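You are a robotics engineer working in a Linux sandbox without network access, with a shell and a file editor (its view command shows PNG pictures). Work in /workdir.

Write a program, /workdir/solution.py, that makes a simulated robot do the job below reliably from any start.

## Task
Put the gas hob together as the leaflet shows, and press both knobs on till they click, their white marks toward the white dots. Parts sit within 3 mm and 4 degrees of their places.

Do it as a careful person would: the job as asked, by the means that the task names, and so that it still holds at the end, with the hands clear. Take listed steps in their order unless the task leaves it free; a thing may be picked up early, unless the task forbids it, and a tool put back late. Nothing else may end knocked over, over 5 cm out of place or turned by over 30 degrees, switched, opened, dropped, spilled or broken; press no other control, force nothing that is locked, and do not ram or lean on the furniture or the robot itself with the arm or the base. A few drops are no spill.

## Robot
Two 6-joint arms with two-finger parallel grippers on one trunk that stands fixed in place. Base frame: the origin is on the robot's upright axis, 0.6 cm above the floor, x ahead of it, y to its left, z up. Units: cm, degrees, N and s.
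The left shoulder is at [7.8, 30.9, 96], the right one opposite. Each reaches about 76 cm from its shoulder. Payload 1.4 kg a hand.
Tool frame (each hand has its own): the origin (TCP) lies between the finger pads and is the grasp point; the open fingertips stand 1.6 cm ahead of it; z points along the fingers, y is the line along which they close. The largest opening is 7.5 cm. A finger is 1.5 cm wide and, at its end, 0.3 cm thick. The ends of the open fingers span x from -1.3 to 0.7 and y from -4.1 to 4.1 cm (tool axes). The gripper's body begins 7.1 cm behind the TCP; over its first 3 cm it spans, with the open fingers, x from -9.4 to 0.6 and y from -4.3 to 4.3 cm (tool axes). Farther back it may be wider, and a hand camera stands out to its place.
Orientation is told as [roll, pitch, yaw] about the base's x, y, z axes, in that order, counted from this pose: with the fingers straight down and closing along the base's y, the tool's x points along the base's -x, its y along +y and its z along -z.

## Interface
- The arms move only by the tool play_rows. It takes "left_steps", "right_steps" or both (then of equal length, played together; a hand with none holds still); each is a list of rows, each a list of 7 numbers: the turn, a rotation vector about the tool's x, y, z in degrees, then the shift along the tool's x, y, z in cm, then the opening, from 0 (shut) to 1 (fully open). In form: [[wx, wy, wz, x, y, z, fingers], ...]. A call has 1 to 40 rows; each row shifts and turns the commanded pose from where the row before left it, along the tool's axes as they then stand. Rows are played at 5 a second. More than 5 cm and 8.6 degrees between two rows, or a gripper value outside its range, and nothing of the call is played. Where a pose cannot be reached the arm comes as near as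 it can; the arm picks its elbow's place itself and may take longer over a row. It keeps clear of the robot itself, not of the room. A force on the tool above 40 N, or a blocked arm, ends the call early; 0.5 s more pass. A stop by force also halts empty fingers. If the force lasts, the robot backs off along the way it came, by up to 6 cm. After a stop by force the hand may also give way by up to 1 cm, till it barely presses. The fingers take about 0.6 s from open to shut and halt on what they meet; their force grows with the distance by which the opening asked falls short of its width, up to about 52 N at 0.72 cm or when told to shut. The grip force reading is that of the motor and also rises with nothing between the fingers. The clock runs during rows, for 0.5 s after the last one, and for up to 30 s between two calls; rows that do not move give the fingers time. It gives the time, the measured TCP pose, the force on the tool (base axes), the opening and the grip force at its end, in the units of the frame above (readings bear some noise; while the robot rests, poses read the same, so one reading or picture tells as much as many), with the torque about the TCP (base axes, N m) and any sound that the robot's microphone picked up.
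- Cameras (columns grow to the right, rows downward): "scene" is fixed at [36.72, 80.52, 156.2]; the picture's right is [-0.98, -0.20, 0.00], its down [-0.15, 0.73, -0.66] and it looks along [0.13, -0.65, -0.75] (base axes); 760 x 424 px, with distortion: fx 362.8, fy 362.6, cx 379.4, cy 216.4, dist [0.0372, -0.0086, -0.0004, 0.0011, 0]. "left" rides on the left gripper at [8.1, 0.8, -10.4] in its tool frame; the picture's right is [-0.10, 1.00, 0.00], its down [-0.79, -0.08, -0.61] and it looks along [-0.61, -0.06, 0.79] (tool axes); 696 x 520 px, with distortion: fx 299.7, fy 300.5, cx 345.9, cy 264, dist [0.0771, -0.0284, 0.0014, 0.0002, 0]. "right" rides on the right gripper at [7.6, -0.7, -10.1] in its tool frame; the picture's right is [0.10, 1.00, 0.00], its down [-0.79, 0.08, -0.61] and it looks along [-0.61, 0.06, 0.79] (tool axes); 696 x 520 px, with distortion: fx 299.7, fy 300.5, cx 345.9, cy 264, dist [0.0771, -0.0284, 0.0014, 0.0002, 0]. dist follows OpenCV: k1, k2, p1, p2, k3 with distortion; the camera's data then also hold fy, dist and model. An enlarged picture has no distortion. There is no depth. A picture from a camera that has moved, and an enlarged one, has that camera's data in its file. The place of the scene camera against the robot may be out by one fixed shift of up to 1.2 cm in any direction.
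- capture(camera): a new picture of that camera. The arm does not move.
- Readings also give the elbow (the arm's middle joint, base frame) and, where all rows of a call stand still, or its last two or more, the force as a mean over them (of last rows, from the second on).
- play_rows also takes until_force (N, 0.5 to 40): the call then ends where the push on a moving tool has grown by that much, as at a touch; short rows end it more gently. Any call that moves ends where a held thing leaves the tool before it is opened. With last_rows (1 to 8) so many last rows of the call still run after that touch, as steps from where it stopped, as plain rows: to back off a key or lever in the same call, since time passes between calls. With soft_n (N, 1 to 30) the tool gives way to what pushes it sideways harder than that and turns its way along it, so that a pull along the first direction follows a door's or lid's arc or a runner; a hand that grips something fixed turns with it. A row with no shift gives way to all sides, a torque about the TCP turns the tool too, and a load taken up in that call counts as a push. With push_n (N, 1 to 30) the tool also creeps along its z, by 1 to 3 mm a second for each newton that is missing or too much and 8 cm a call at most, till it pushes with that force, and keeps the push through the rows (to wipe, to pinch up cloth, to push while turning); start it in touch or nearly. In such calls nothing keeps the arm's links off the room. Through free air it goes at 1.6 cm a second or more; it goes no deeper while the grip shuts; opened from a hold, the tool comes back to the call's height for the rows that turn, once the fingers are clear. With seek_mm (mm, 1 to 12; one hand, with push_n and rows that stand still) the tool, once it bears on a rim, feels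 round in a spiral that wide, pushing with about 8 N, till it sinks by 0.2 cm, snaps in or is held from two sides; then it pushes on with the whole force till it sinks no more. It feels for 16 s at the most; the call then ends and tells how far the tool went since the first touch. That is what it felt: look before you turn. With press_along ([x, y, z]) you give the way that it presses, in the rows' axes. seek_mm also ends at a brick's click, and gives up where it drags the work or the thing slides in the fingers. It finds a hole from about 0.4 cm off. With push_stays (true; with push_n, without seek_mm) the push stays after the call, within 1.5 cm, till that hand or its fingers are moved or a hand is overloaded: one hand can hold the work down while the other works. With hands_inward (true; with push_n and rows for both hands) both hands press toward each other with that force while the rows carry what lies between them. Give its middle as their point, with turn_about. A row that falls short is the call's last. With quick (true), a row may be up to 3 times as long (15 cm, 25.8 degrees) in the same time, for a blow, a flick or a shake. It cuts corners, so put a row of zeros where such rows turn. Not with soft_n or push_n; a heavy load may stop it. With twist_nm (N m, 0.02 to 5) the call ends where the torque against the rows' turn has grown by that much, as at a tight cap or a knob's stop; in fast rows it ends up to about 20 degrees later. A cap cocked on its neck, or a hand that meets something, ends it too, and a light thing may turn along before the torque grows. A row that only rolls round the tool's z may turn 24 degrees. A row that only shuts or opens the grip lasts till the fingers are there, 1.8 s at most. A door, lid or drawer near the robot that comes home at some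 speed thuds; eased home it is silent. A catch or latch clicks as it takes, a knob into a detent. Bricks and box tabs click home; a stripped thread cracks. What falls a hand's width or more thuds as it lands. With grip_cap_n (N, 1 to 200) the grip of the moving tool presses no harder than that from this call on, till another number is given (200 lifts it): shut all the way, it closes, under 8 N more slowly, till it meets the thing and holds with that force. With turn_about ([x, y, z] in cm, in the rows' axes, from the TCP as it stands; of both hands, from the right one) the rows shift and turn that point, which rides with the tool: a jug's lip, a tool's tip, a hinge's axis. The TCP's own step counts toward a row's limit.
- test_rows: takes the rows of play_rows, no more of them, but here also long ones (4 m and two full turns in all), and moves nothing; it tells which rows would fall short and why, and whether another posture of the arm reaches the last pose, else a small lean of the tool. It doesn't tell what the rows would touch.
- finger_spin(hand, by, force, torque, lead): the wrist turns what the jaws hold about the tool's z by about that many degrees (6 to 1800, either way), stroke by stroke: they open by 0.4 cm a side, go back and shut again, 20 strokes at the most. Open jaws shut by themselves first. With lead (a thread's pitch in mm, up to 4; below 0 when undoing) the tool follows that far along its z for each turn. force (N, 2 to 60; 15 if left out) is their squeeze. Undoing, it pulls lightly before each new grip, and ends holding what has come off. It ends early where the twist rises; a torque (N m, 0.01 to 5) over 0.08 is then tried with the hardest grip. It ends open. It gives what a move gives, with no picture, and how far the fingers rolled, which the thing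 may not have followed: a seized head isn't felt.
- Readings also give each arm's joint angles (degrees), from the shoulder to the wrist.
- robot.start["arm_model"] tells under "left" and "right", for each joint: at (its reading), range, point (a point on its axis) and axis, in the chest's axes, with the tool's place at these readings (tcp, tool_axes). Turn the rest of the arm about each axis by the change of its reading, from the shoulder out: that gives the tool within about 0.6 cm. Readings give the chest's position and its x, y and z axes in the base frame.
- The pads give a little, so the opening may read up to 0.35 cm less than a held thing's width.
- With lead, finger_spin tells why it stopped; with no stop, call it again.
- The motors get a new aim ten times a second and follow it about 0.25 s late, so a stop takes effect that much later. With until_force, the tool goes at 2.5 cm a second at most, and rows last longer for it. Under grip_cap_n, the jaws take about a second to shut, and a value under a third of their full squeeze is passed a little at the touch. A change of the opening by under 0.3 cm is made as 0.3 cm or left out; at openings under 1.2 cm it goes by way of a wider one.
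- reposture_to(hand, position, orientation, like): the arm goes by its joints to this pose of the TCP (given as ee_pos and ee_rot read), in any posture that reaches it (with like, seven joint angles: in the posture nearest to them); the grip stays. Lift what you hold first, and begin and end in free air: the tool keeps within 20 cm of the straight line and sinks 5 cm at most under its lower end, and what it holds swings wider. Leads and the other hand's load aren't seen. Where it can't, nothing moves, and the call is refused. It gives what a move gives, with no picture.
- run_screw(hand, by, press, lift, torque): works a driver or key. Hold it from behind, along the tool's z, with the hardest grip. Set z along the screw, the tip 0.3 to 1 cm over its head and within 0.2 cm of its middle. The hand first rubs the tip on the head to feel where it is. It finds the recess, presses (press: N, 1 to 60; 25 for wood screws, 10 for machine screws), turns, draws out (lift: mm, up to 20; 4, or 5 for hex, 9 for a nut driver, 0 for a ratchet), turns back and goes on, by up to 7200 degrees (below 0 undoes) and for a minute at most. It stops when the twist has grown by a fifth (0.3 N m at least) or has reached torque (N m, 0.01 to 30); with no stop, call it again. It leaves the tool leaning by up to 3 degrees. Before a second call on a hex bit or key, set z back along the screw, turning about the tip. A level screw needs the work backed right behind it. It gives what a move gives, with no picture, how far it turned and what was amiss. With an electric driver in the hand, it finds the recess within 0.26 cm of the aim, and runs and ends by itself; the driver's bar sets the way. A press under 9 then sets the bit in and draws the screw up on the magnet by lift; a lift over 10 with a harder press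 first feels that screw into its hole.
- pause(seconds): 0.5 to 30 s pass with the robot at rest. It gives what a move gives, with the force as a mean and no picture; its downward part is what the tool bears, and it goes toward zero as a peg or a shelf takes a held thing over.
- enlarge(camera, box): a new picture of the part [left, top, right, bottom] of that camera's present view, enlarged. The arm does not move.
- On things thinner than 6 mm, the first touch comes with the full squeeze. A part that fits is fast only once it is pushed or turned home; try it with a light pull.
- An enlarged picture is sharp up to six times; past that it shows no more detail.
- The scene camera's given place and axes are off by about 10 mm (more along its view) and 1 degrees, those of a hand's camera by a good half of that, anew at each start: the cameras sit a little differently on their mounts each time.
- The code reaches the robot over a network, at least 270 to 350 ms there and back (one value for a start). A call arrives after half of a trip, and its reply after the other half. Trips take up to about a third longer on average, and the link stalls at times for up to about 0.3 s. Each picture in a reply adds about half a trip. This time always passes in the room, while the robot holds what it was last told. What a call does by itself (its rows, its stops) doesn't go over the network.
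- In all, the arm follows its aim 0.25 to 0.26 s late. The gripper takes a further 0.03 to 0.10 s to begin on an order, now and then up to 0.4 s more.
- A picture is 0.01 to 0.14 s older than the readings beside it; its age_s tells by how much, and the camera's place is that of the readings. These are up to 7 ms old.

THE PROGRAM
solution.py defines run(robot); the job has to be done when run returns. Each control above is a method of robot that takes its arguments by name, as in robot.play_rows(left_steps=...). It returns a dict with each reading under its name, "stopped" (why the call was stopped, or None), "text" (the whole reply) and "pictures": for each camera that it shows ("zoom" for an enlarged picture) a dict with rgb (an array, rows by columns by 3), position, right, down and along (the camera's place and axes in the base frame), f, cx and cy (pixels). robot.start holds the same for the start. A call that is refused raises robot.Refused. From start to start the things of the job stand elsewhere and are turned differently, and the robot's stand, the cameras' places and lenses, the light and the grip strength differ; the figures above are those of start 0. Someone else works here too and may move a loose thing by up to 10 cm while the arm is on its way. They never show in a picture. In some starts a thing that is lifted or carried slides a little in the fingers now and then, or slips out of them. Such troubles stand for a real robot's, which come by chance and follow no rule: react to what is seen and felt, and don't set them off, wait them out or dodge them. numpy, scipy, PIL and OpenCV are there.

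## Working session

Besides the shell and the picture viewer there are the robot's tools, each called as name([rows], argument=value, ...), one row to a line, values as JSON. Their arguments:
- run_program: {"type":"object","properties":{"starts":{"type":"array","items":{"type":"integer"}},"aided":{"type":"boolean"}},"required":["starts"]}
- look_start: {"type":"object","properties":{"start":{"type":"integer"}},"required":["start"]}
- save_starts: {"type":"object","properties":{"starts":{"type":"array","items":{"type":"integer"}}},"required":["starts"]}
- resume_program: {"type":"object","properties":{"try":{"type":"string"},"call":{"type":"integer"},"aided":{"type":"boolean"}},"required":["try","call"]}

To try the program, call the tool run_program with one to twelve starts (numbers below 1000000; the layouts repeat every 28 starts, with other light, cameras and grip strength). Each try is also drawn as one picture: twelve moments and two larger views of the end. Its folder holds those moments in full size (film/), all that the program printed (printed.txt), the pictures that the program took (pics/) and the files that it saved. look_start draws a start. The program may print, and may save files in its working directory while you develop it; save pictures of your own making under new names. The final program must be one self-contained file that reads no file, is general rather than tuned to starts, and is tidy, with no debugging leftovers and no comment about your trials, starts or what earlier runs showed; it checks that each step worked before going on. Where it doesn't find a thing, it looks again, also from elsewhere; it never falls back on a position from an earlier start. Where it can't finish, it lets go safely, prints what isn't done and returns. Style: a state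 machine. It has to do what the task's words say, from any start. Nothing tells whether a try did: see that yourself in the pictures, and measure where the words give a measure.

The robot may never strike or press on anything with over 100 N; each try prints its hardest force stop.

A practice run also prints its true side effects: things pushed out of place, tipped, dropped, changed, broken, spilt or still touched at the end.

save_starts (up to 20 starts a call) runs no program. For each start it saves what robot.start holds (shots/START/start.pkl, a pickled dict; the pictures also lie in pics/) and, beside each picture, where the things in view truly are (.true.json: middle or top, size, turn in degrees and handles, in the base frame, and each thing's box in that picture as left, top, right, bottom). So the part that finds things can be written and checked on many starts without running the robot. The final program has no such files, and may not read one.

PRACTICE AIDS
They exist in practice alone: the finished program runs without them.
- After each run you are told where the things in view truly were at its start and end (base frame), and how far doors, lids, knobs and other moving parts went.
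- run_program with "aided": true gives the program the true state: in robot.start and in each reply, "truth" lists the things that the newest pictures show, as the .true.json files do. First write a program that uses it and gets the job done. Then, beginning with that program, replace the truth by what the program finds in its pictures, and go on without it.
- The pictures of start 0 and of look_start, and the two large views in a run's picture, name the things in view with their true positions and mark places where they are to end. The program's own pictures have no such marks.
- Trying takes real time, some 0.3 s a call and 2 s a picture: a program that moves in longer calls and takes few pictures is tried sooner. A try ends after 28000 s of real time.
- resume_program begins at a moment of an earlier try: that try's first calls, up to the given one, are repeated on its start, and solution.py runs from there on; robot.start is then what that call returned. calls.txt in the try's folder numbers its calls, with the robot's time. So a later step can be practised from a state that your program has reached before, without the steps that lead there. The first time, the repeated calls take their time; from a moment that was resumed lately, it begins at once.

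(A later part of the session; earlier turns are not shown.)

```bash
cd /workdir && cat src/4_*.py
```

```text
# ---------------------------------------------------------------- arms

class Trouble(Exception):
    """A step did not work out."""


FULL_OPENING = 7.5
HARDEST_PUSH = 31.0
FINGERTIP = np.array([0.05, 0.0, 1.6])
PINCH_POINT = np.array([0.0, 0.0, 1.15])
FINGER_SECTIONS = [(1.6, -0.45, 0.25), (-0.6, -2.7, 0.62), (-4.7, -7.4, 2.15), (-6.6, -9.0, 2.9)]  # z, back, thickness


def finger_outline(opening):
    """The fingers' silhouette, as the hand's own camera sees it, in the tool frame."""
    front = [(0.62, 0.29, 1.4), (0.63, 0.43, 0.6), (0.65, 0.62, -0.6), (0.67, 1.04, -2.0), (0.7, 2.1, -4.6)]
    back = [(0.55, 0.15, 1.57), (0.55, 0, 1.57), (-0.45, 0, 1.59), (-1.93, 0.03, 0.17), (-4.06, 0.2, -1.96)]
    chains = [(np.array(chain) + [0, opening / 2, 0]) * [1, side, 1] for chain in (front, back) for side in (1, -1)]
    return Shape("fingers", np.vstack([lines(chain, step=0.05) for chain in chains]), [])


def gripper_pieces(opening):
    """Corner points of the convex pieces of the gripper, in the tool frame."""
    pieces = [np.array(list(itertools.product((-9.4, 0.3), (-4.5, 4.5), (-6.0, -9.5))))]
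    for side, sections in itertools.product((1, -1), zip(FINGER_SECTIONS, FINGER_SECTIONS[1:])):
        pieces.append(np.array([(x, side * (opening / 2 + y), z) for z, back, thickness in sections
                                for x in (back, 0.68) for y in (0, thickness)]))
    return pieces


def hand_shape(opening):
    """A hand as something that stands in the other one's way."""
    solids = [Block(piece.min(0), piece.max(0)) for piece in gripper_pieces(opening)]
    solids += [Block((-9, -4.5, -28), (0, 4.5, -9)), Block((0, -3, -13.5), (10.8, 3, -8))]
    return Shape("hand", circle(25, 0), solids)


class Arm:
    """One arm: its kinematics with their errors, its camera, and motion that allows for joint friction."""

    JOINTS = [0, 1, 3, 4, 5, 6]
    EASY_POSTURE = np.array([0, 35, 80, 50, 90, 0])
    LIMIT_MARGIN = np.array([[8, -8], [8, -8], [26, -8], [6, -6], [8, -8], [6, -6]])
    STIFFNESS = np.array([80.0, 80.0, 80.0, 10.0, 10.0, 10.0])  # N m per radian
    FRICTION = np.array([0.65, 1.35, 0.8, 0.6, 0.75, 0.75])  # degrees of command that move nothing
    PULSE_GAIN = np.array([0.8, 0.8, 0.7, 0.6, 0.58, 0.67])
    PULSE_SCATTER = np.array([0.09, 0.14, 0.22, 0.13, 0.07, 0.08])
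    ERROR_SPREAD = np.r_[0.7, 1, 1, 3, 3, 2,  # the joints' zeros
                         0.6, 0.6, 1,  # sag of the three joints that bear weight
                         0.8, 0.8, 0.25, 1, 1, 1,  # twist of the arm's foot
                         0.4, 0.4, 0.4, 0.2, 0.2, 0.3,  # lasting twist of the tool
                         [0.25] * 12,  # drift of the tool's place with each of the first four joints
                         0.3, 0.3, 0.25, 0.22, 0.22, 0.22]  # twist of the tool in the present posture

    def __init__(self, robot, side):
        self.robot, self.side, self.sign = robot, side, 1 if side == "left" else -1
        start, model = robot.start, robot.start["arm_model"][side]
        chest = pose(start["chest position"], Rotation.from_matrix(np.array(start["chest axes"]).T).as_matrix())
        self.zero = np.array(model["at"])[self.JOINTS]
        self.limits = np.array(model["range"])[self.JOINTS] + self.LIMIT_MARGIN
        self.pivots = apply(chest, np.array(model["point"])[self.JOINTS])
        self.axes = unit(np.array(model["axis"])[self.JOINTS]) @ chest[:3, :3].T
        self.flange = chest @ pose(model["tcp"], Rotation.from_matrix(np.array(model["tool_axes"]).T).as_matrix())
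        self.errors = np.zeros(len(self.ERROR_SPREAD))
        self.load = 0.0
        self.grip = 1.0
        self.heard = ""
        self.breakaway = np.array([self.FRICTION, self.FRICTION])
        self._read(start)
        self.mount = inverse(self.chain(self.joints)[0]) @ Picture(start["pictures"][side]).camera
        self.regain_command()

    # kinematics

    def chain(self, joints):
        """The tool's pose by the motors' readings, and each joint's pivot and axis."""
        angles = np.asarray(joints, float) - self.zero
        rotations = turn((angles[..., None] * self.axes).reshape(-1, 3)).reshape(angles.shape + (3, 3))
        links = pose(self.pivots - (rotations @ self.pivots[..., None])[..., 0], rotations)
        for index in range(1, 6):
            links[..., index, :, :] = links[..., index - 1, :, :] @ links[..., index, :, :]
        pivots = (links[..., :3, :3] @ self.pivots[..., None])[..., 0] + links[..., :3, 3]
        return links[..., 5, :, :] @ self.flange, pivots, (links[..., :3, :3] @ self.axes[..., None])[..., 0]

    def true_chain(self, joints, errors=None):
        errors = self.errors if errors is None else errors
        slopes = np.sin(np.radians(np.cumsum(joints[..., 1:4], -1) - [0, 14, 0]))
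        bent = joints + errors[:6]
        bent[..., 1:4] += slopes @ np.array([[1, 0, 0], [0.7, 1, 0], [0.2, 0.3, 1]]) * errors[6:9]
        tool, pivots, axes = self.chain(bent)
        foot = twisted(np.eye(4), errors[9:15], self.pivots[0])
        drift = pose((joints[..., :4] - self.EASY_POSTURE[:4]) / 30 @ errors[21:33].reshape(4, 3))
        tool = drift @ foot @ tool @ twisted(np.eye(4), errors[15:21] + errors[33:], FINGERTIP)
        return tool, apply(foot, pivots), axes

    @property
    def tool(self):
        """Where the tool truly is."""
        return self.true_chain(self.joints)[0]

    @staticmethod
    def jacobian(pivots, axes, point):
        """The twist about a point for one degree of each joint, as columns."""
        return np.concatenate([axes, np.radians(np.cross(axes, point[..., None, :] - pivots))], -1).swapaxes(-1, -2)

    def bearing(self, point):
        away = np.asarray(point)[..., :2] - self.pivots[0, :2]
        return np.degrees(np.arctan2(away[..., 1], away[..., 0]))

    def span(self, point):
        return np.linalg.norm(point[:2] - self.pivots[0, :2])

    def solve(self, goals, seed=None):
        """Joint angles for true tool poses, and by how much each falls short; position comes first."""
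        if seed is None:
            heading = self.bearing(goals[..., :3, 3])
            yaw = np.degrees(np.arctan2(-goals[..., 0, 1], goals[..., 1, 1]))
            seed = np.zeros(goals.shape[:-2] + (6,)) + self.EASY_POSTURE
            seed[..., 0] = heading * np.sign(self.axes[0, 2])
            seed[..., 5] = -wrapped(yaw - heading) * np.sign(self.axes[5] @ self.flange[:3, 2])
        joints = np.clip(seed, *self.limits.T)
        weights = np.array([0.1, 0.1, 0.1, 1, 1, 1])
        for _ in range(14):
            tool, pivots, axes = self.true_chain(joints)
            rotation = goals[..., :3, :3] @ tool[..., :3, :3].swapaxes(-1, -2)
            miss = np.concatenate([turn_vector(rotation), goals[..., :3, 3] - tool[..., :3, 3]], -1) * weights
            columns = (self.jacobian(pivots, axes, tool[..., :3, 3]) * weights[:, None]).swapaxes(-1, -2)
            for _ in range(2):
                step = np.linalg.solve(columns @ columns.swapaxes(-1, -2) + 1e-4 * np.eye(6), columns @ miss[..., None])
                step = step[..., 0]
                stuck = np.where(step > 0, joints >= self.limits[:, 1], joints <= self.limits[:, 0])
                columns = columns * ~stuck[..., None]
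            joints = np.clip(joints + step / np.maximum(np.abs(step).max(-1, keepdims=True) / 25, 1), *self.limits.T)
        return joints, np.linalg.norm(miss, axis=-1)

    def offset_for(self, joints, force):
        """How far the command has to lead the joints for the tool to exert a force."""
        tool, pivots, axes = self.chain(joints)
        torque = np.cross(axes, tool[..., None, :3, 3] - pivots) @ force / 100
        return np.degrees(torque / self.STIFFNESS)

    # talking to the robot

    def _read(self, reply):
        """Take the joint angles from a reply, sharpened by its finer reading of the tool's pose."""
        joints = np.array(reply[f"{self.side}_joint angles"], float)[self.JOINTS]
        roll, pitch, yaw = reply[f"{self.side}_ee_rot"]
        self.reading = pose(reply[f"{self.side}_ee_pos"], attitude(yaw, -pitch, roll))
        tool, pivots, axes = self.chain(joints)
        weights = np.array([1, 1, 1, 4, 4, 4])
        jacobian = self.jacobian(pivots, axes, tool[:3, 3]) * weights[:, None]
        miss = twist_between(tool, self.reading, tool[:3, 3]) * weights
        self.joints = joints + np.linalg.solve(jacobian.T @ jacobian + np.eye(6), jacobian.T @ miss)
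        self.opening = float(reply[f"{self.side}_gripper_width"])
        self.force = np.array(reply[f"{self.side}_contact_force"], float)
        self.heard += str(reply.get("heard") or "")
        self.reply = reply

    @property
    def clicked(self):
        return "snap" in self.heard or "click" in self.heard

    def _rows(self, aims):
        rows, now = [], self.aim
        for goal in aims:
            rotation, shift = turn_vector(now[:3, :3].T @ goal[:3, :3]), goal[:3, 3] - now[:3, 3]
            count = int(max(np.linalg.norm(rotation) / 8.4, np.linalg.norm(shift) / 4.8)) + 1
            for index in range(count):
                axes = now[:3, :3] @ turn(rotation * index / count)
                rows.append(np.r_[rotation / count, shift @ axes / count, self.grip].tolist())
            now = goal
        return rows

    def send(self, commands, **options):
        """Play commanded joint angles, one set a row."""
        aims = self.chain(np.array(commands))[0]
        aims[:, :3, 3] += (self.reading - self.chain(self.joints)[0])[:3, 3]
        rows = self._rows(aims)
        for first in range(0, len(rows), 40):
            self._read(self.robot.play_rows(**{f"{self.side}_steps": rows[first:first + 40]}, **options))
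            if self.reply["stopped"] or "out of reach" in self.reply["text"]:
                reason = self.reply["stopped"] or "out of reach"
                self.regain_command()
                raise Trouble(f"the {self.side} arm stopped: {reason}")
        self.command, self.aim = np.array(commands[-1]), aims[-1]

    def regain_command(self):
        """At first and after an early stop the commanded pose is unknown: set it to where the arm stands."""
        self.command, self.aim = self.joints, self.reading
        try:
            self._read(self.robot.reposture_to(hand=self.side, position=self.reply[f"{self.side}_ee_pos"],
                                               orientation=self.reply[f"{self.side}_ee_rot"],
                                               like=self.reply[f"{self.side}_joint angles"]))
        except self.robot.Refused:
            pass

    def look(self, around=None):
        """A picture from the hand's camera; enlarged to the given points if there are any."""
        if around is None:
            shot = self.robot.capture(camera=self.side)["pictures"][self.side]
        else:
            shot = self.robot.enlarge(camera=self.side, box=self._box(around))["pictures"]["zoom"]
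        picture = Picture(shot)
        picture.camera = self.tool @ self.mount
        return picture

    def view(self, around=None):
        """As look, with the gripper blanked out."""
        picture = self.look(around)
        for piece in gripper_pieces(self.opening):
            picture.blank(apply(self.tool, piece))
        return picture

    def _box(self, points):
        lens = self.robot.start["pictures"][self.side]
        size = np.array(np.shape(lens["rgb"])[1::-1])
        local = apply(inverse(self.tool @ self.mount), points)
        pixels = np.clip(local[:, :2] / np.maximum(local[:, 2:], 1) * lens["f"] + [lens["cx"], lens["cy"]], 0, size)
        half = size * np.clip(((np.ptp(pixels, axis=0) + 40) / size).max(), 0.33, 0.9) / 2
        middle = np.clip((pixels.min(0) + pixels.max(0)) / 2, half, size - half)
        return [int(value) for value in np.r_[middle - half, middle + half]]

    # motion

    def held_up(self, joints):
        return joints + self.offset_for(joints, self.load * UP)

    def pushing(self, joints, force):
        offsets = self.offset_for(joints, -force * UP)
        return joints + offsets + np.clip(offsets, -self.FRICTION, self.FRICTION)

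    def set_opening(self, opening):
        self.grip = float(np.clip(opening / FULL_OPENING, 0, 1))
        self.send([self.command] * 3)

    def shut(self, gently):
        """Close the fingers; gently, they squeeze only once they touch, so that nothing is flicked away."""
        self.grip = 0.0
        if gently:
            self.send([self.command] * 7, grip_cap_n=7)
        self.send([self.command] * 3, grip_cap_n=200)

    def line(self, start, end):
        """Closely spaced joint angles that take the tool straight from one posture to another."""
        places = self.true_chain(np.array([start, end]))[0][:, :3, 3]
        count = int(max(np.linalg.norm(places[1] - places[0]), np.abs(end - start).max() / 3)) + 2
        between = np.linspace(start, end, count)
        tools = self.true_chain(between)[0]
        tools[:, :3, 3] = np.linspace(*places, count)
        return np.vstack([start, self.solve(tools[1:], between[1:])[0]])

    def follow(self, legs, speed=14.0):
        """Glide along each leg, the command leading each joint by its friction, and come to rest."""
        lead, commands = np.zeros(6), []
        for path in legs:
            strides = np.linalg.norm(np.diff(self.chain(path)[0][:, :3, 3], axis=0), axis=1)
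            run = np.r_[0, np.cumsum(np.maximum(strides, np.abs(np.diff(path, axis=0)).max(1) / 2) + 1e-6)]
            share = (1 - np.cos(np.linspace(0, np.pi, int(run[-1] / speed * 6) + 4))) / 2
            rows = np.column_stack([np.interp(share * run[-1], run, angles) for angles in path.T])
            for step, row in zip(np.diff(rows, axis=0), self.held_up(rows[1:])):
                lead = np.clip(lead + 4 * step, -self.FRICTION, self.FRICTION)
                commands.append(row + lead)
        self.send(commands + [commands[-1], commands[-1], commands[-1] - lead])

    def move(self, goal, speed=14.0):
        self.follow([self.line(self.joints, self.solve(goal, self.joints)[0])], speed)

    def push_down(self, joints, forces):
        """Press straight down from a posture, with each of the forces in turn."""
        self.send([self.pushing(joints, force) for force in forces])

    def nudge(self, goal, point, tolerance, tries=8):
        """Step the joints with short pulses till a point of the tool is at its goal.

        The tolerance is (tilt, yaw, across, height); returns the miss in tolerances.
        """
        scale = 1 / np.sqrt(np.diag(spread(*tolerance)))
        least = np.inf
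        for attempt in range(tries + 1):
            pivot = apply(self.tool, point)
            miss = twist_between(self.tool, goal, pivot) * scale
            worst = max(np.hypot(*miss[:2]), abs(miss[2]), np.hypot(*miss[3:5]), abs(miss[5]))
            least = min(least, worst)
            if worst <= 1 or worst > least + 8 or attempt == tries:
                return worst
            jacobian = self.jacobian(*self.true_chain(self.joints)[1:], pivot) * scale[:, None]
            self._pulse(self._fewest_joints(jacobian, miss))

    def _fewest_joints(self, jacobian, miss):
        """The joint steps that promise the smallest miss, given that every pulse scatters."""
        chosen = np.array(list(itertools.product((0.0, 1.0), repeat=6)))[1:]
        rows = jacobian.T * chosen[..., None]
        effect = (jacobian ** 2).sum(0)
        steps = np.linalg.solve(rows @ rows.swapaxes(1, 2) + np.diag(0.01 * effect + 1e-6), rows @ miss[:, None])[..., 0]
        steps = np.clip(steps, *(self.limits + [-1.5, 1.5] - self.joints[:, None]).T) * chosen
        cost = ((miss - steps @ jacobian.T) ** 2).sum(1) + (chosen * self.PULSE_SCATTER ** 2 + 0.01 * steps ** 2) @ effect
        best = steps[cost.argmin()]
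        return best / max(1.0, np.abs(best).max() / 2.5)

    def _pulse(self, steps):
        before, sense = self.joints, np.sign(steps)
        slot = ((steps > 0).astype(int), np.arange(6))
        rest = self.held_up(before) + (self.breakaway[1] - self.breakaway[0]) / 2
        kick = rest + sense * self.breakaway.mean(0) + steps / self.PULSE_GAIN
        self.send(np.clip([kick, kick, rest + steps], *(self.limits + [-3.5, 3.5]).T))
        lacking = sense * (before + steps - self.joints) / self.PULSE_GAIN
        self.breakaway[slot] = np.clip(self.breakaway[slot] + np.clip(0.6 * lacking, -0.4, 0.4),
                                       self.FRICTION - 0.9, self.FRICTION + 1.2)
```

```bash
cd /workdir && cat src/5_*.py
```

```text
# ---------------------------------------------------------------- what is where

@dataclass(eq=False)
class Thing:
    shape: Shape
    pose: np.ndarray = None
    sure: bool = False  # whether the last look at its place showed it there

    @property
    def body(self):
        return Group(self.shape.solids, self.pose)

    @property
    def place(self):
        return self.pose[:3, 3]


class Calibration:
    """A Kalman filter over the hob's place and both arms' errors, fed by pictures of the hob."""

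    HOB_SPREAD = np.array([5.0, 5.0, 5.0, 10.0])

    def __init__(self, hob, arms):
        self.hob, self.arms = hob, arms
        self.state = np.zeros(4 + len(arms) * len(Arm.ERROR_SPREAD))
        self.spread = np.r_[self.HOB_SPREAD, np.tile(Arm.ERROR_SPREAD, len(arms))]
        self.doubt = np.diag(self.spread ** 2)
        self.slots = dict(zip(arms, np.arange(4, len(self.state)).reshape(len(arms), -1)))
        self.postures = {arm: arm.joints for arm in arms}

    def _hob_in_tool(self, state, arm):
        return inverse(arm.true_chain(arm.joints, state[self.slots[arm]])[0]) @ level(state[:3], state[3])

    def _publish(self):
        self.hob.pose = level(self.state[:3], self.state[3])
        for arm in self.arms:
            arm.errors = self.state[self.slots[arm]]

    def _fade(self, arm):
        """What was learnt about one posture says the less the farther the arm has moved since."""
        kept = np.ones(len(self.state))
        kept[self.slots[arm][-6:]] = 0.95 * np.exp(-np.abs(arm.joints - self.postures[arm]).max() / 40)
        self.state = self.state * kept
        self.doubt = self.doubt * np.outer(kept, kept) + np.diag((1 - kept ** 2) * self.spread ** 2)
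        self.postures[arm] = arm.joints
        self._publish()

    def _effect(self, arm):
        """How the hob seems to twist about the tool as each entry of the state changes."""
        tool = arm.tool
        return np.column_stack([
            twist_between(self.hob.pose, tool @ self._hob_in_tool(self.state + 0.01 * step, arm), tool[:3, 3]) / 0.01
            for step in np.eye(len(self.state))])

    def anchor(self, arm, fit, afresh):
        """Take in a fit that had no guess to go by; afresh, the hob's former place is forgotten."""
        if afresh:
            self.state[:4] = *fit.pose[:3, 3], yaw_of(fit.pose)
            self.doubt[:4], self.doubt[:, :4] = 0, 0
            self.doubt[:4, :4] = np.diag(self.HOB_SPREAD ** 2)
        self._fade(arm)
        self._absorb(arm, fit)

    def _absorb(self, arm, fit):
        effect = self._effect(arm)
        expected = effect @ self.doubt @ effect.T
        gain = self.doubt @ effect.T @ inverse(expected)
        seen = inverse(arm.tool) @ fit.pose
        for _ in range(2):
            self.state = self.state + gain @ twist_between(self.hob.pose, arm.tool @ seen, arm.tool[:3, 3])
            self._publish()
        self.doubt = self.doubt + gain @ (fit.covariance - expected) @ gain.T

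    def sight(self, arm, picture, others=()):
        """Fit the hob in a picture just taken; on success correct the arm's and the picture's pose."""
        self._fade(arm)
        effect = self._effect(arm)
        picture.camera = arm.tool @ arm.mount
        for slack, starts, surplus in ((1, 100, 0.13), (4, 400, 0)):
            fit = picture.fit(self.hob.shape, self.hob.pose, slack * effect @ self.doubt @ effect.T, others,
                              arm.tool[:3, 3], starts)
            if fit.score >= self.hob.shape.enough + surplus and fit.samples >= 60:
                self._absorb(arm, fit)
                picture.camera = arm.tool @ arm.mount
                return True
        return False


def calibrate_mount(arm):
    """Find where the camera sits on the hand from the outline of the open fingers."""
    shape, tool = finger_outline(arm.opening), arm.tool
    tips = apply(tool, FINGERTIP)
    for around, doubt in ((None, spread(0.25, 0.25, 0.5, 0.5)),
                          (apply(tool, [(0, -5, 2.5), (0, 5, -3)]), spread(0.15, 0.15, 0.1, 0.1))):
        fit = arm.look(around).fit(shape, tool, doubt, pivot=tips, starts=300)
        if fit.score < 0.5:
            return False
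        arm.mount = inverse(fit.pose) @ tool @ arm.mount
    return True


def find_hob(picture, shape):
    """The hob, fitted to the largest red area in a picture; None if that is no hob."""
    red, green, blue = cv2.GaussianBlur(picture.rgb, (0, 0), 1.5).astype(float).transpose(2, 0, 1)
    mask = (red > 1.35 * green + 5) & (blue > green - 0.2 * (red - green)) & (red > 1.2 * blue) & (picture.usable > 0)
    mask = cv2.morphologyEx(mask.astype(np.uint8), cv2.MORPH_CLOSE, np.ones((9, 9)))
    areas = cv2.findContours(mask, cv2.RETR_EXTERNAL, cv2.CHAIN_APPROX_NONE)[0]
    if not areas:
        return None
    eye = picture.eye
    border = picture.on_plane(max(areas, key=cv2.contourArea)[:, 0], eye[2] - 1) - eye
    middle, sides, angle = cv2.minAreaRect(border[:, :2].astype(np.float32))
    yaw = angle + 90 * (sides[0] > sides[1])
    fits = [picture.fit(shape, level(eye + depth * np.r_[middle, -1], yaw + flip), spread(3, 4, 2, 2), starts=400)
            for depth in (27, 44) / (np.sort(sides) + 1e-3) for flip in (0, 180)]
    best = max(fits, key=lambda fit: fit.score * (fit.samples > 150))
    return best if best.score > shape.enough + 0.04 and best.samples > 150 else None


def finish_matches(picture, finish, frame, if_hidden):
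    """Whether a fitted thing's surface looks as it should."""
    if finish is None or apply(inverse(frame), picture.eye)[2] < 5 and not finish.brass:
        return True
    patch = apply(frame, finish.patch[:, :3])
    colour = picture.colour(patch)
    darker = colour if finish.darker is None else picture.colour(apply(frame, finish.darker[:, :3]))
    if colour is None or darker is None:
        return if_hidden
    if colour.sum() < finish.contrast * darker.sum() or finish.plain and picture.clutter(patch) > 130:
        return False
    red, green, blue = colour
    return blue < 0.5 * red if finish.brass else blue > 0.42 * red and green > 0.62 * red


def level_guesses(picture, shape, middle, reach, height, yaws=(0,)):
    """The likeliest poses of a shape that stands upright at a height."""
    cues, rise = [placed(shape.cue, level((0, 0, 0), yaw)) for yaw in yaws], shape.cue[:, 2].mean()
    spots = picture.spots(cues, np.r_[middle[:2], height + rise], reach, 0.25 if len(cues) == 1 else 0.5, 4)
    return [level(spot - rise * UP, yaws[ranking[0]]) for spot, ranking in spots]


def tumbled_fits(picture, shape, middle, reach, others, places, ways):
    """Fits of a shape that may lie any way up: at so many places near the middle, each turned in so many ways."""
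    spins = np.arange(4) * shape.period / 4 if shape.period else [0]
    angles = [(heading, tilt, spin) for tilt in (0, 16, 35, 55, 75, 95, 127, 155, 180) for spin in spins
              for heading in range(0, 360, 20) if tilt % 180 or heading < (shape.period / 4 or 1)]
    centre, ray = np.array([0, 0, shape.hull[:, 2].mean()]), unit(middle - picture.eye)
    frames = pose(rotation=Rotation.from_euler("ZXZ", angles, degrees=True).as_matrix()) @ pose(-centre)
    flatten = pose(rotation=np.eye(3) - np.outer(ray / ray[2], UP))
    cues = [placed(shape.seen_from(apply(inverse(frame), picture.eye - middle)), flatten @ frame) for frame in frames]
    fits = []
    for spot, ranking in picture.spots(cues, middle, reach, shape.radius / 12, places):
        depth = np.r_[0, 0, 0, 1.2 * unit(spot - picture.eye)]
        doubt = spread(6, 6, shape.radius / 25, shape.radius / 25) + np.outer(depth, depth)
        for frame in frames[ranking[:ways]]:
            fit = picture.fit(shape, pose(spot) @ frame, doubt, others, spot, starts=200)
            fits.append(picture.fit(shape, fit.pose, doubt / 4, others, starts=200))
    return fits


class World:
    """The hob, the loose parts, and the trays and the leaflet that stand in the way."""

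    SIGHT_RANGE = 48.0

    def __init__(self, shapes):
        self.hob = Thing(hob_shape(), sure=True)
        self.trunk = Thing(trunk_shape(), np.eye(4), sure=True)
        self.giving_hand = Thing(hand_shape(0))
        self.leaflet = Thing(leaflet_shape())
        self.trays = [Thing(tray_shape()), Thing(tray_shape())]
        self.loose = sorted((Thing(shape) for shape in shapes), key=lambda part: -len(part.shape.edges))

    @property
    def table(self):
        return self.hob.place[2] - HOB_HEIGHT

    def things(self, *without):
        return [thing for thing in [self.hob, self.trunk, self.giving_hand, self.leaflet] + self.trays + self.loose
                if thing.pose is not None and thing not in without]

    def blockers(self, *without):
        """The things that may hide others."""
        return [thing for thing in self.things(*self.trays, *without) if thing.sure]

    def distance(self, points, *without):
        """How far each point is from the nearest thing."""
        gaps = points[..., 2] - self.table
        for thing in self.things(*without):
            near = np.linalg.norm(points[..., :2] - thing.place[:2], axis=-1) < thing.shape.radius + 7
            gaps[near] = np.minimum(gaps[near], thing.body.distance(points[near]))
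        return gaps

    def refit(self, picture, thing, tilt, shift):
        """Fit a thing near its known pose; tells whether it is there."""
        yaw = 50 * shift / thing.shape.radius if thing.shape.period else tilt
        fit = picture.thorough_fit(thing.shape, thing.pose, spread(tilt, yaw, shift, shift), self.blockers(thing))
        thing.sure = bool(fit.score >= thing.shape.enough)
        if thing.sure:
            thing.pose = fit.pose
        return thing.sure

    def refit_held(self, picture, part, tool, tilt, shift):
        """As refit, for a part that may have slid, swung or squared itself between the fingers."""
        shape, others, pinch = part.shape, self.blockers(part), apply(tool, PINCH_POINT)
        doubt = spread(tilt, 50 * shift / shape.radius, shift, shift)
        best = picture.thorough_fit(shape, part.pose, doubt, others, pinch)
        if best.score < shape.enough + 0.2:
            closing, axis = tool[:3, 1], part.pose[:3, 2]
            squaring = np.degrees(np.arcsin(closing @ axis)) * unit(np.cross(closing, axis))
            shares = np.linspace(0, 1, 1 + round(np.linalg.norm(squaring) / 11))
            for share, swing in itertools.product(shares, (0, -11, 11, -22, 22, -33, 33)):
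                guess = twisted(part.pose, np.r_[share * squaring, 0, 0, 0], pinch)
                guess = twisted(guess, np.r_[swing * closing, 0, 0, 0], pinch)
                fit = picture.fit(shape, guess, spread(4, 4, 0.35, 0.35), others, pinch)
                if fit.score > best.score + 0.03 and fit.samples > 0.6 * best.samples:
                    best = fit
        part.sure = best.score >= shape.enough
        if part.sure:
            part.pose = best.pose
        return part.sure

    def scan(self, picture, middle, reach):
        """Check the things that a picture should show, then seek the missing ones around a point."""
        known = [thing for thing in self.trays + self.loose if thing.pose is not None]
        shown = {thing: thing.place for thing in known if self._in_view(picture, thing, thing.pose, 0.15)}
        for thing in shown:
            found = self.refit(picture, thing, 0.7, 0.3)
            thing.sure = found and finish_matches(picture, thing.shape.finish, thing.pose, True)
        shifts = [thing.place - before for thing, before in shown.items()
                  if thing.sure and np.linalg.norm(thing.place - before) < 1.2]
        # A shift that they share is the arm's error here, so it holds for their unseen neighbours too.
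        for thing in known:
            if shifts and thing not in shown and np.linalg.norm(thing.place - middle) < 25:
                thing.pose = pose(np.mean(shifts, axis=0)) @ thing.pose
        for thing in self.loose + self.trays:
            if not thing.sure:
                self._seek(picture, thing, middle, reach)

    def over_hob(self, place):
        return (np.abs(apply(inverse(self.hob.pose), place)[:2]) < HOB_CORNER).all()

    def let_fall(self, part):
        """A part that has left the fingers is to be sought below where they were."""
        height = self.hob.place[2] if self.over_hob(part.place) else self.table
        part.pose, part.sure = level((*part.place[:2], height)), False

    def tumbled(self, picture, part, middles, reach, places, ways):
        """Fits of a part that may have fallen, if it would rest on something there; the best one first."""
        fits = [fit for middle in middles
                for fit in tumbled_fits(picture, part.shape, middle, reach, self.blockers(part), places, ways)]
        fits = [fit for fit in fits if abs(self.distance(apply(fit.pose, part.shape.hull), part).min()) < 1.5
                and finish_matches(picture, part.shape.finish, fit.pose, True)]
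        return sorted(fits, key=lambda fit: (0.3 - fit.score) * fit.samples)

    def bare_spots(self, part):
        """Places on the hob and in the trays that have room for a part and for the fingers around it."""
        room = part.shape.radius + 2
        spots = list(apply(self.hob.pose, BARE_SPOTS)) if room < 6 else []
        grid = itertools.product(np.linspace(-1, 1, 5) * (17 - room), np.linspace(-1, 1, 3) * (12 - room), self.trays)
        spots += [np.r_[apply(tray.pose, (x, y, 0))[:2], self.table + TRAY_FLOOR] for x, y, tray in grid if tray.sure]
        others = [other for other in self.loose if other is not part and other.pose is not None]
        return [spot for spot in spots
                if all(np.linalg.norm((other.place - spot)[:2]) > other.shape.radius + room for other in others)]

    def level_tray(self, picture, part):
        """A piece of a tray's rim tells little about its height: refit it with its floor under the part's foot."""
        for tray in self.trays:
            if tray.pose is None:
                continue
            guess = level((*tray.place[:2], part.place[2] - TRAY_FLOOR), yaw_of(tray.pose))
            if Group(tray.shape.solids, guess).distance(part.place) < 0.1 and abs(guess[2, 3] - tray.place[2]) < 2:
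                fit = picture.thorough_fit(tray.shape, guess, spread(0.5, 1, 0.5, 0.03), self.blockers(), part.place)
                tray.pose = fit.pose if fit.score >= tray.shape.enough else guess

    def find_leaflet(self, picture):
        shape = self.leaflet.shape
        guesses = [self.hob.pose @ level((x, y, -HOB_HEIGHT)) for x in (21, 25, 29) for y in (-6, 0, 6)]
        fits = [picture.fit(shape, guess, spread(0.7, 6, 2, 0.3), [self.hob], starts=150) for guess in guesses]
        best = max(fits, key=lambda fit: fit.score * (fit.samples > 150))
        if best.score >= shape.enough:
            self.leaflet.pose, self.leaflet.sure = best.pose, True

    def _in_view(self, picture, thing, frame, share_of_tray):
        share = picture.shows(apply(frame, thing.shape.cue[:, :3]), self.blockers(thing)).mean()
        near = np.linalg.norm(frame[:3, 3] - picture.eye) < self.SIGHT_RANGE
        return near and share > (share_of_tray if thing in self.trays else 0.65)

    def _seek(self, picture, thing, middle, reach):
        shape, others = thing.shape, self.blockers(thing)
        if thing in self.trays:
            guesses = [spot for spot in level_guesses(picture, shape, middle, reach, self.table, range(0, 180, 2))
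                       if all(np.linalg.norm(tray.place - spot[:3, 3]) > 26 for tray in self.trays if tray.sure)]
        else:
            guesses = [spot @ level((0, 0, 0), yaw) for height in (self.table + TRAY_FLOOR / 2, self.hob.place[2])
                       for spot in level_guesses(picture, shape, middle, reach, height)
                       if self._has_room(thing, spot[:3, 3]) for yaw in np.arange(0, shape.period or 1, 30)]
        doubt = spread(0.7, 10 * bool(shape.period), 0.3, 0.3)
        fits = [picture.fit(shape, guess, doubt, others, starts=30) for guess in guesses
                if self._in_view(picture, thing, guess, 0.45)]
        fits = [fit for fit in fits
                if fit.score >= shape.enough + 0.05 and finish_matches(picture, shape.finish, fit.pose, False)]
        if fits:
            thing.pose, thing.sure = max(fits, key=lambda fit: fit.score).pose, True

    def _has_room(self, part, place):
        """Whether a part could lie there: on the table or on the hob, and not inside something else."""
        if self.over_hob(place) != (place[2] > self.table + HOB_HEIGHT / 2):
            return False
        taken = [other.place for other in self.loose if other.sure and other is not part]
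        taken += [apply(self.hob.pose, (*seat, 0)) for seat in SEATS.values()]
        return all(np.linalg.norm(other[:2] - place[:2]) > 3.2 for other in taken)
```

```bash
cd /workdir && cat src/6_*.py
```

```text
# ---------------------------------------------------------------- planning

LEANS = (0, 8, 15, -8, 22, -16, 28, -24, 33, 38, 42, 46)
BLOCKED = 1000.0


def hand_points(opening):
    """Points that outline the hand in the tool frame, and the room that each needs around it."""
    rows = [(8.3, y, -10.9, 2.6) for y in (-0.75, 0.75)] + [(4, 0, -9.5, 2.5)]
    rows += [(-4.4, 0, z, 4.5) for z in (-13, -18, -24)]
    rows += [(x, y, -7.5, 1.6) for x in np.linspace(-9, 0, 5) for y in np.linspace(-4, 4, 5)]
    heights, backs, thicknesses = np.array(FINGER_SECTIONS[::-1]).T
    for z in (1.6, 1.3, 1.0, 0.6, 0.1, -0.6, -1.4, -2.3, -3.4, -4.7):
        back, thickness = np.interp(z, heights, backs), np.interp(z, heights, thicknesses)
        rows += [(x, side * (opening / 2 + y), z, 0.16 - 0.1 * z)
                 for x in np.linspace(back, 0.62, 5) for y in (0, thickness) for side in (1, -1)]
    return np.array(rows)[:, :3], np.array(rows)[:, 3]


@dataclass
class Grasp:
    arm: Arm
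    grip: Grip
    hold: np.ndarray  # the tool's pose in the part's frame
    width: float
    cost: float
    target: np.ndarray = None  # the part's pose where it is to be put down

    @property
    def opening(self):
        return min(self.width + 2 * self.grip.gap, FULL_OPENING)

    def withdrawn(self, tools, distance):
        """The tool drawn back between the fingers' faces, as nearly along the part's axis as they allow."""
        axis = self.hold[2, :3] * [1, 0, 1]
        return tools @ pose(-distance * np.sign(axis[2]) * unit(axis))

    def release(self, distance):
        """Let go, draw back, and only then open wide."""
        self.arm.load = 0.0
        self.arm.set_opening(self.opening)
        self.arm.move(self.withdrawn(self.arm.tool, distance), speed=5)
        self.arm.set_opening(FULL_OPENING)


def grasp_styles(arm, grips):
    """The ways to hold a part, each with its grip point on the part's x axis."""
    for grip in grips:
        tilts = [(lean, 0) for lean in LEANS] + list(itertools.product(LEANS[:3], grip.rolls))
        for (lean, roll), way in itertools.product(tilts, (1, -1)):
            axes = attitude(90 * way - 90 * (not grip.radial), lean, (roll + grip.slant) * way)
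            tips = (np.array([(0.6, 0, 1.6), (-0.45, 0, 1.6)]) - PINCH_POINT) @ axes.T
            width = grip.width * np.cos(np.radians(roll)) + 0.8 * np.sin(np.radians(roll))
            deeper = width / 2 * np.tan(np.radians(roll)) * UP  # till the upper fingertip is that low
            hold = pose((grip.radius, 0, grip.lowest - tips[:, 2].min()) + axes @ (deeper - PINCH_POINT), axes)
            cost = grip.cost + ((lean - 15) / 10) ** 2 + (4 + roll / 10) * (roll > 0)
            if width < FULL_OPENING - 1:
                yield Grasp(arm, grip, pose(rotation=turn((180 * grip.beneath, 0, 0))) @ hold, width, cost)


class Planner:
    """Chooses grasps, viewpoints and ways that the arms reach without touching anything."""

    def __init__(self, world):
        self.world = world
        self.mishaps = []  # tool poses at which taking a part failed

    def clearance(self, tools, opening, part=None, hold=None):
        """The hand's least room to spare at each pose; the part is no obstacle, and with a hold it rides along."""
        points, room = hand_points(opening)
        if hold is not None:
            carried = apply(inverse(hold), part.shape.hull)
            points, room = np.vstack([points, carried]), np.r_[room, np.zeros(len(carried))]
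        return (self.world.distance(apply_each(tools, points), part) - room).min(1)

    @staticmethod
    def strain(arm, tools):
        """A cost for each pose that grows toward the ends of the joints' ranges."""
        joints, shortfall = arm.solve(tools)
        spare = np.minimum(joints - arm.limits[:, 0], arm.limits[:, 1] - joints)
        return (BLOCKED * (shortfall > 0.05) + (np.maximum(15 - spare, 0) ** 2).sum(1) / 50
                + (np.maximum(65 - joints[:, 2], 0) / 15) ** 2
                + (joints[:, 5] / 80) ** 2 + ((joints[:, 4] - 90) / 50) ** 2 + (joints[:, 0] / 50) ** 2)

    def _costs(self, grasp, tools, part):
        costs = self.strain(grasp.arm, tools)
        reached = costs < BLOCKED
        for distance, opened, wanted in ((0, 0, 0.25), (0, 0.5, 0.25), (0, 1, 0.35), (1, 1, 0.5), (2.5, 1, 0.6)):
            opening = grasp.width + opened * (grasp.opening - grasp.width)
            room = self.clearance(grasp.withdrawn(tools[reached], distance), opening, part)
            costs[reached] += 8 * np.maximum(wanted - room, 0) + 30 * np.maximum(0.1 - room, 0) + BLOCKED * (room < -0.2)
        for mishap in self.mishaps:
            apart = np.linalg.norm((tools - mishap)[:, :3] / [0.7, 0.7, 0.7, 3], axis=(1, 2))
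            costs += 6 * np.exp(-apart ** 2)
        return costs + self.crowding(tools)

    def crowding(self, tools):
        """A cost for poses near the robot's own body, where the arm may refuse to go."""
        points, room = hand_points(0)
        return 3 * np.maximum(1.5 - (self.world.trunk.body.distance(apply_each(tools, points)) - room).min(1), 0)

    def put(self, grasp, part, targets):
        """The grasp with the best of the poses at which to put its part down, and with the cost of that added."""
        arm, tools = grasp.arm, raised(targets, 0.3) @ grasp.hold
        costs = self._costs(grasp, tools, part)
        if part.shape.clicks:
            costs += self.crowding(arm.chain(arm.pushing(arm.solve(tools)[0], HARDEST_PUSH))[0])
        return replace(grasp, cost=grasp.cost + costs.min(), target=targets[costs.argmin()])

    def grasp(self, arms, part, targets, least):
        """The best grasp for taking a part to one of the target poses; None if none costs less than the least."""
        if len(targets) == 0:
            return None
        best, turning_over = None, tilt_of(targets[0]) > 30
        grips = [grip for grip in part.shape.grips if grip.beneath == turning_over]
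        styles = [style for arm in arms for style in grasp_styles(arm, grips)]
        for style in sorted(styles, key=lambda style: style.cost):
            if style.cost >= least:
                break
            holds = np.array([level((0, 0, 0), bearing) for bearing in style.grip.bearings]) @ style.hold
            taking = self._costs(style, part.pose @ holds, part)
            if style.cost + taking.min() >= least:
                continue
            grasp = self.put(replace(style, hold=holds[taking.argmin()], cost=style.cost + taking.min()), part, targets)
            if grasp.cost < least:
                best, least = grasp, grasp.cost
        return best

    def stopovers(self, arm, part):
        """Upright poses in which an arm can take a part whichever way it needs."""
        spots = sorted(self.world.bare_spots(part), key=lambda spot: abs(arm.span(spot) - 38))
        yaws = np.arange(-85, 86, 17) if part.shape.period == 360 else np.arange(0, 360, 20)
        return np.array([level(spot, arm.bearing(spot) + yaw) for spot in spots for yaw in yaws
                         if 24 < arm.span(spot) < 60]).reshape(-1, 4, 4)

    def handovers(self):
        """Poses high between the arms in which a part's top faces one of them."""
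        angles = list(itertools.product((-20, 0, 20), (-90, -70, 70, 90), range(0, 360, 20)))
        return pose((44, 0, self.world.hob.place[2] + 22), Rotation.from_euler("ZXZ", angles, degrees=True).as_matrix())

    def viewpoint(self, arms, part, distance, swing=0.0):
        """An arm and a tool pose from which its camera sees a part well, swung aside by about that angle."""
        options = np.array(list(itertools.product(range(-80, 81, 20), (-10, 5, 15, 25, 35, 45), (0, 3, 7))), float)
        cue = apply(part.pose, part.shape.cue[::8, :3])
        choices = []
        for arm in arms:
            axes = attitude(arm.bearing(part.place) + options[:, 0], options[:, 1])
            tools = pose(cue.mean(0) - axes[:, :, 2] * (distance + options[:, 2:]), axes)
            costs = self.strain(arm, tools) + (((options - (swing, 8, 0)) / (20, 15, 5)) ** 2).sum(1)
            costs += 20 * np.maximum(2.5 - self.clearance(tools, FULL_OPENING), 0)
            for index in np.argsort(costs)[:10]:
                eye = (tools[index] @ arm.mount)[:3, 3]
                hidden = np.any([thing.body.hides(cue, eye, 0) for thing in self.world.blockers(part)], axis=0)
                choices.append((costs[index] + 20 * hidden.mean(), arm, tools[index]))
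        return min(choices, key=lambda choice: choice[0])[1:]

    def route(self, arm, goal, part=None, hold=None):
        """Legs up, across and down to a goal, at the lowest height at which the way across is clear."""
        start, end = arm.tool, arm.solve(goal)[0]
        for height in min(start[2, 3], goal[2, 3]) + np.arange(0, 30, 1.0):
            first = arm.solve(raised(start, max(height - start[2, 3], 0)), arm.joints)[0]
            last = arm.solve(raised(goal, max(height - goal[2, 3], 0)), end)[0]
            across = arm.line(first, last)
            if self.clearance(arm.true_chain(across)[0], arm.opening, part, hold).min() > 1.6:
                legs = [arm.line(arm.joints, first), across, arm.line(last, end)]
                return [leg for leg in legs if leg is across or np.ptp(leg, axis=0).max() > 0.3]
        raise Trouble("no clear way for the arm")
```

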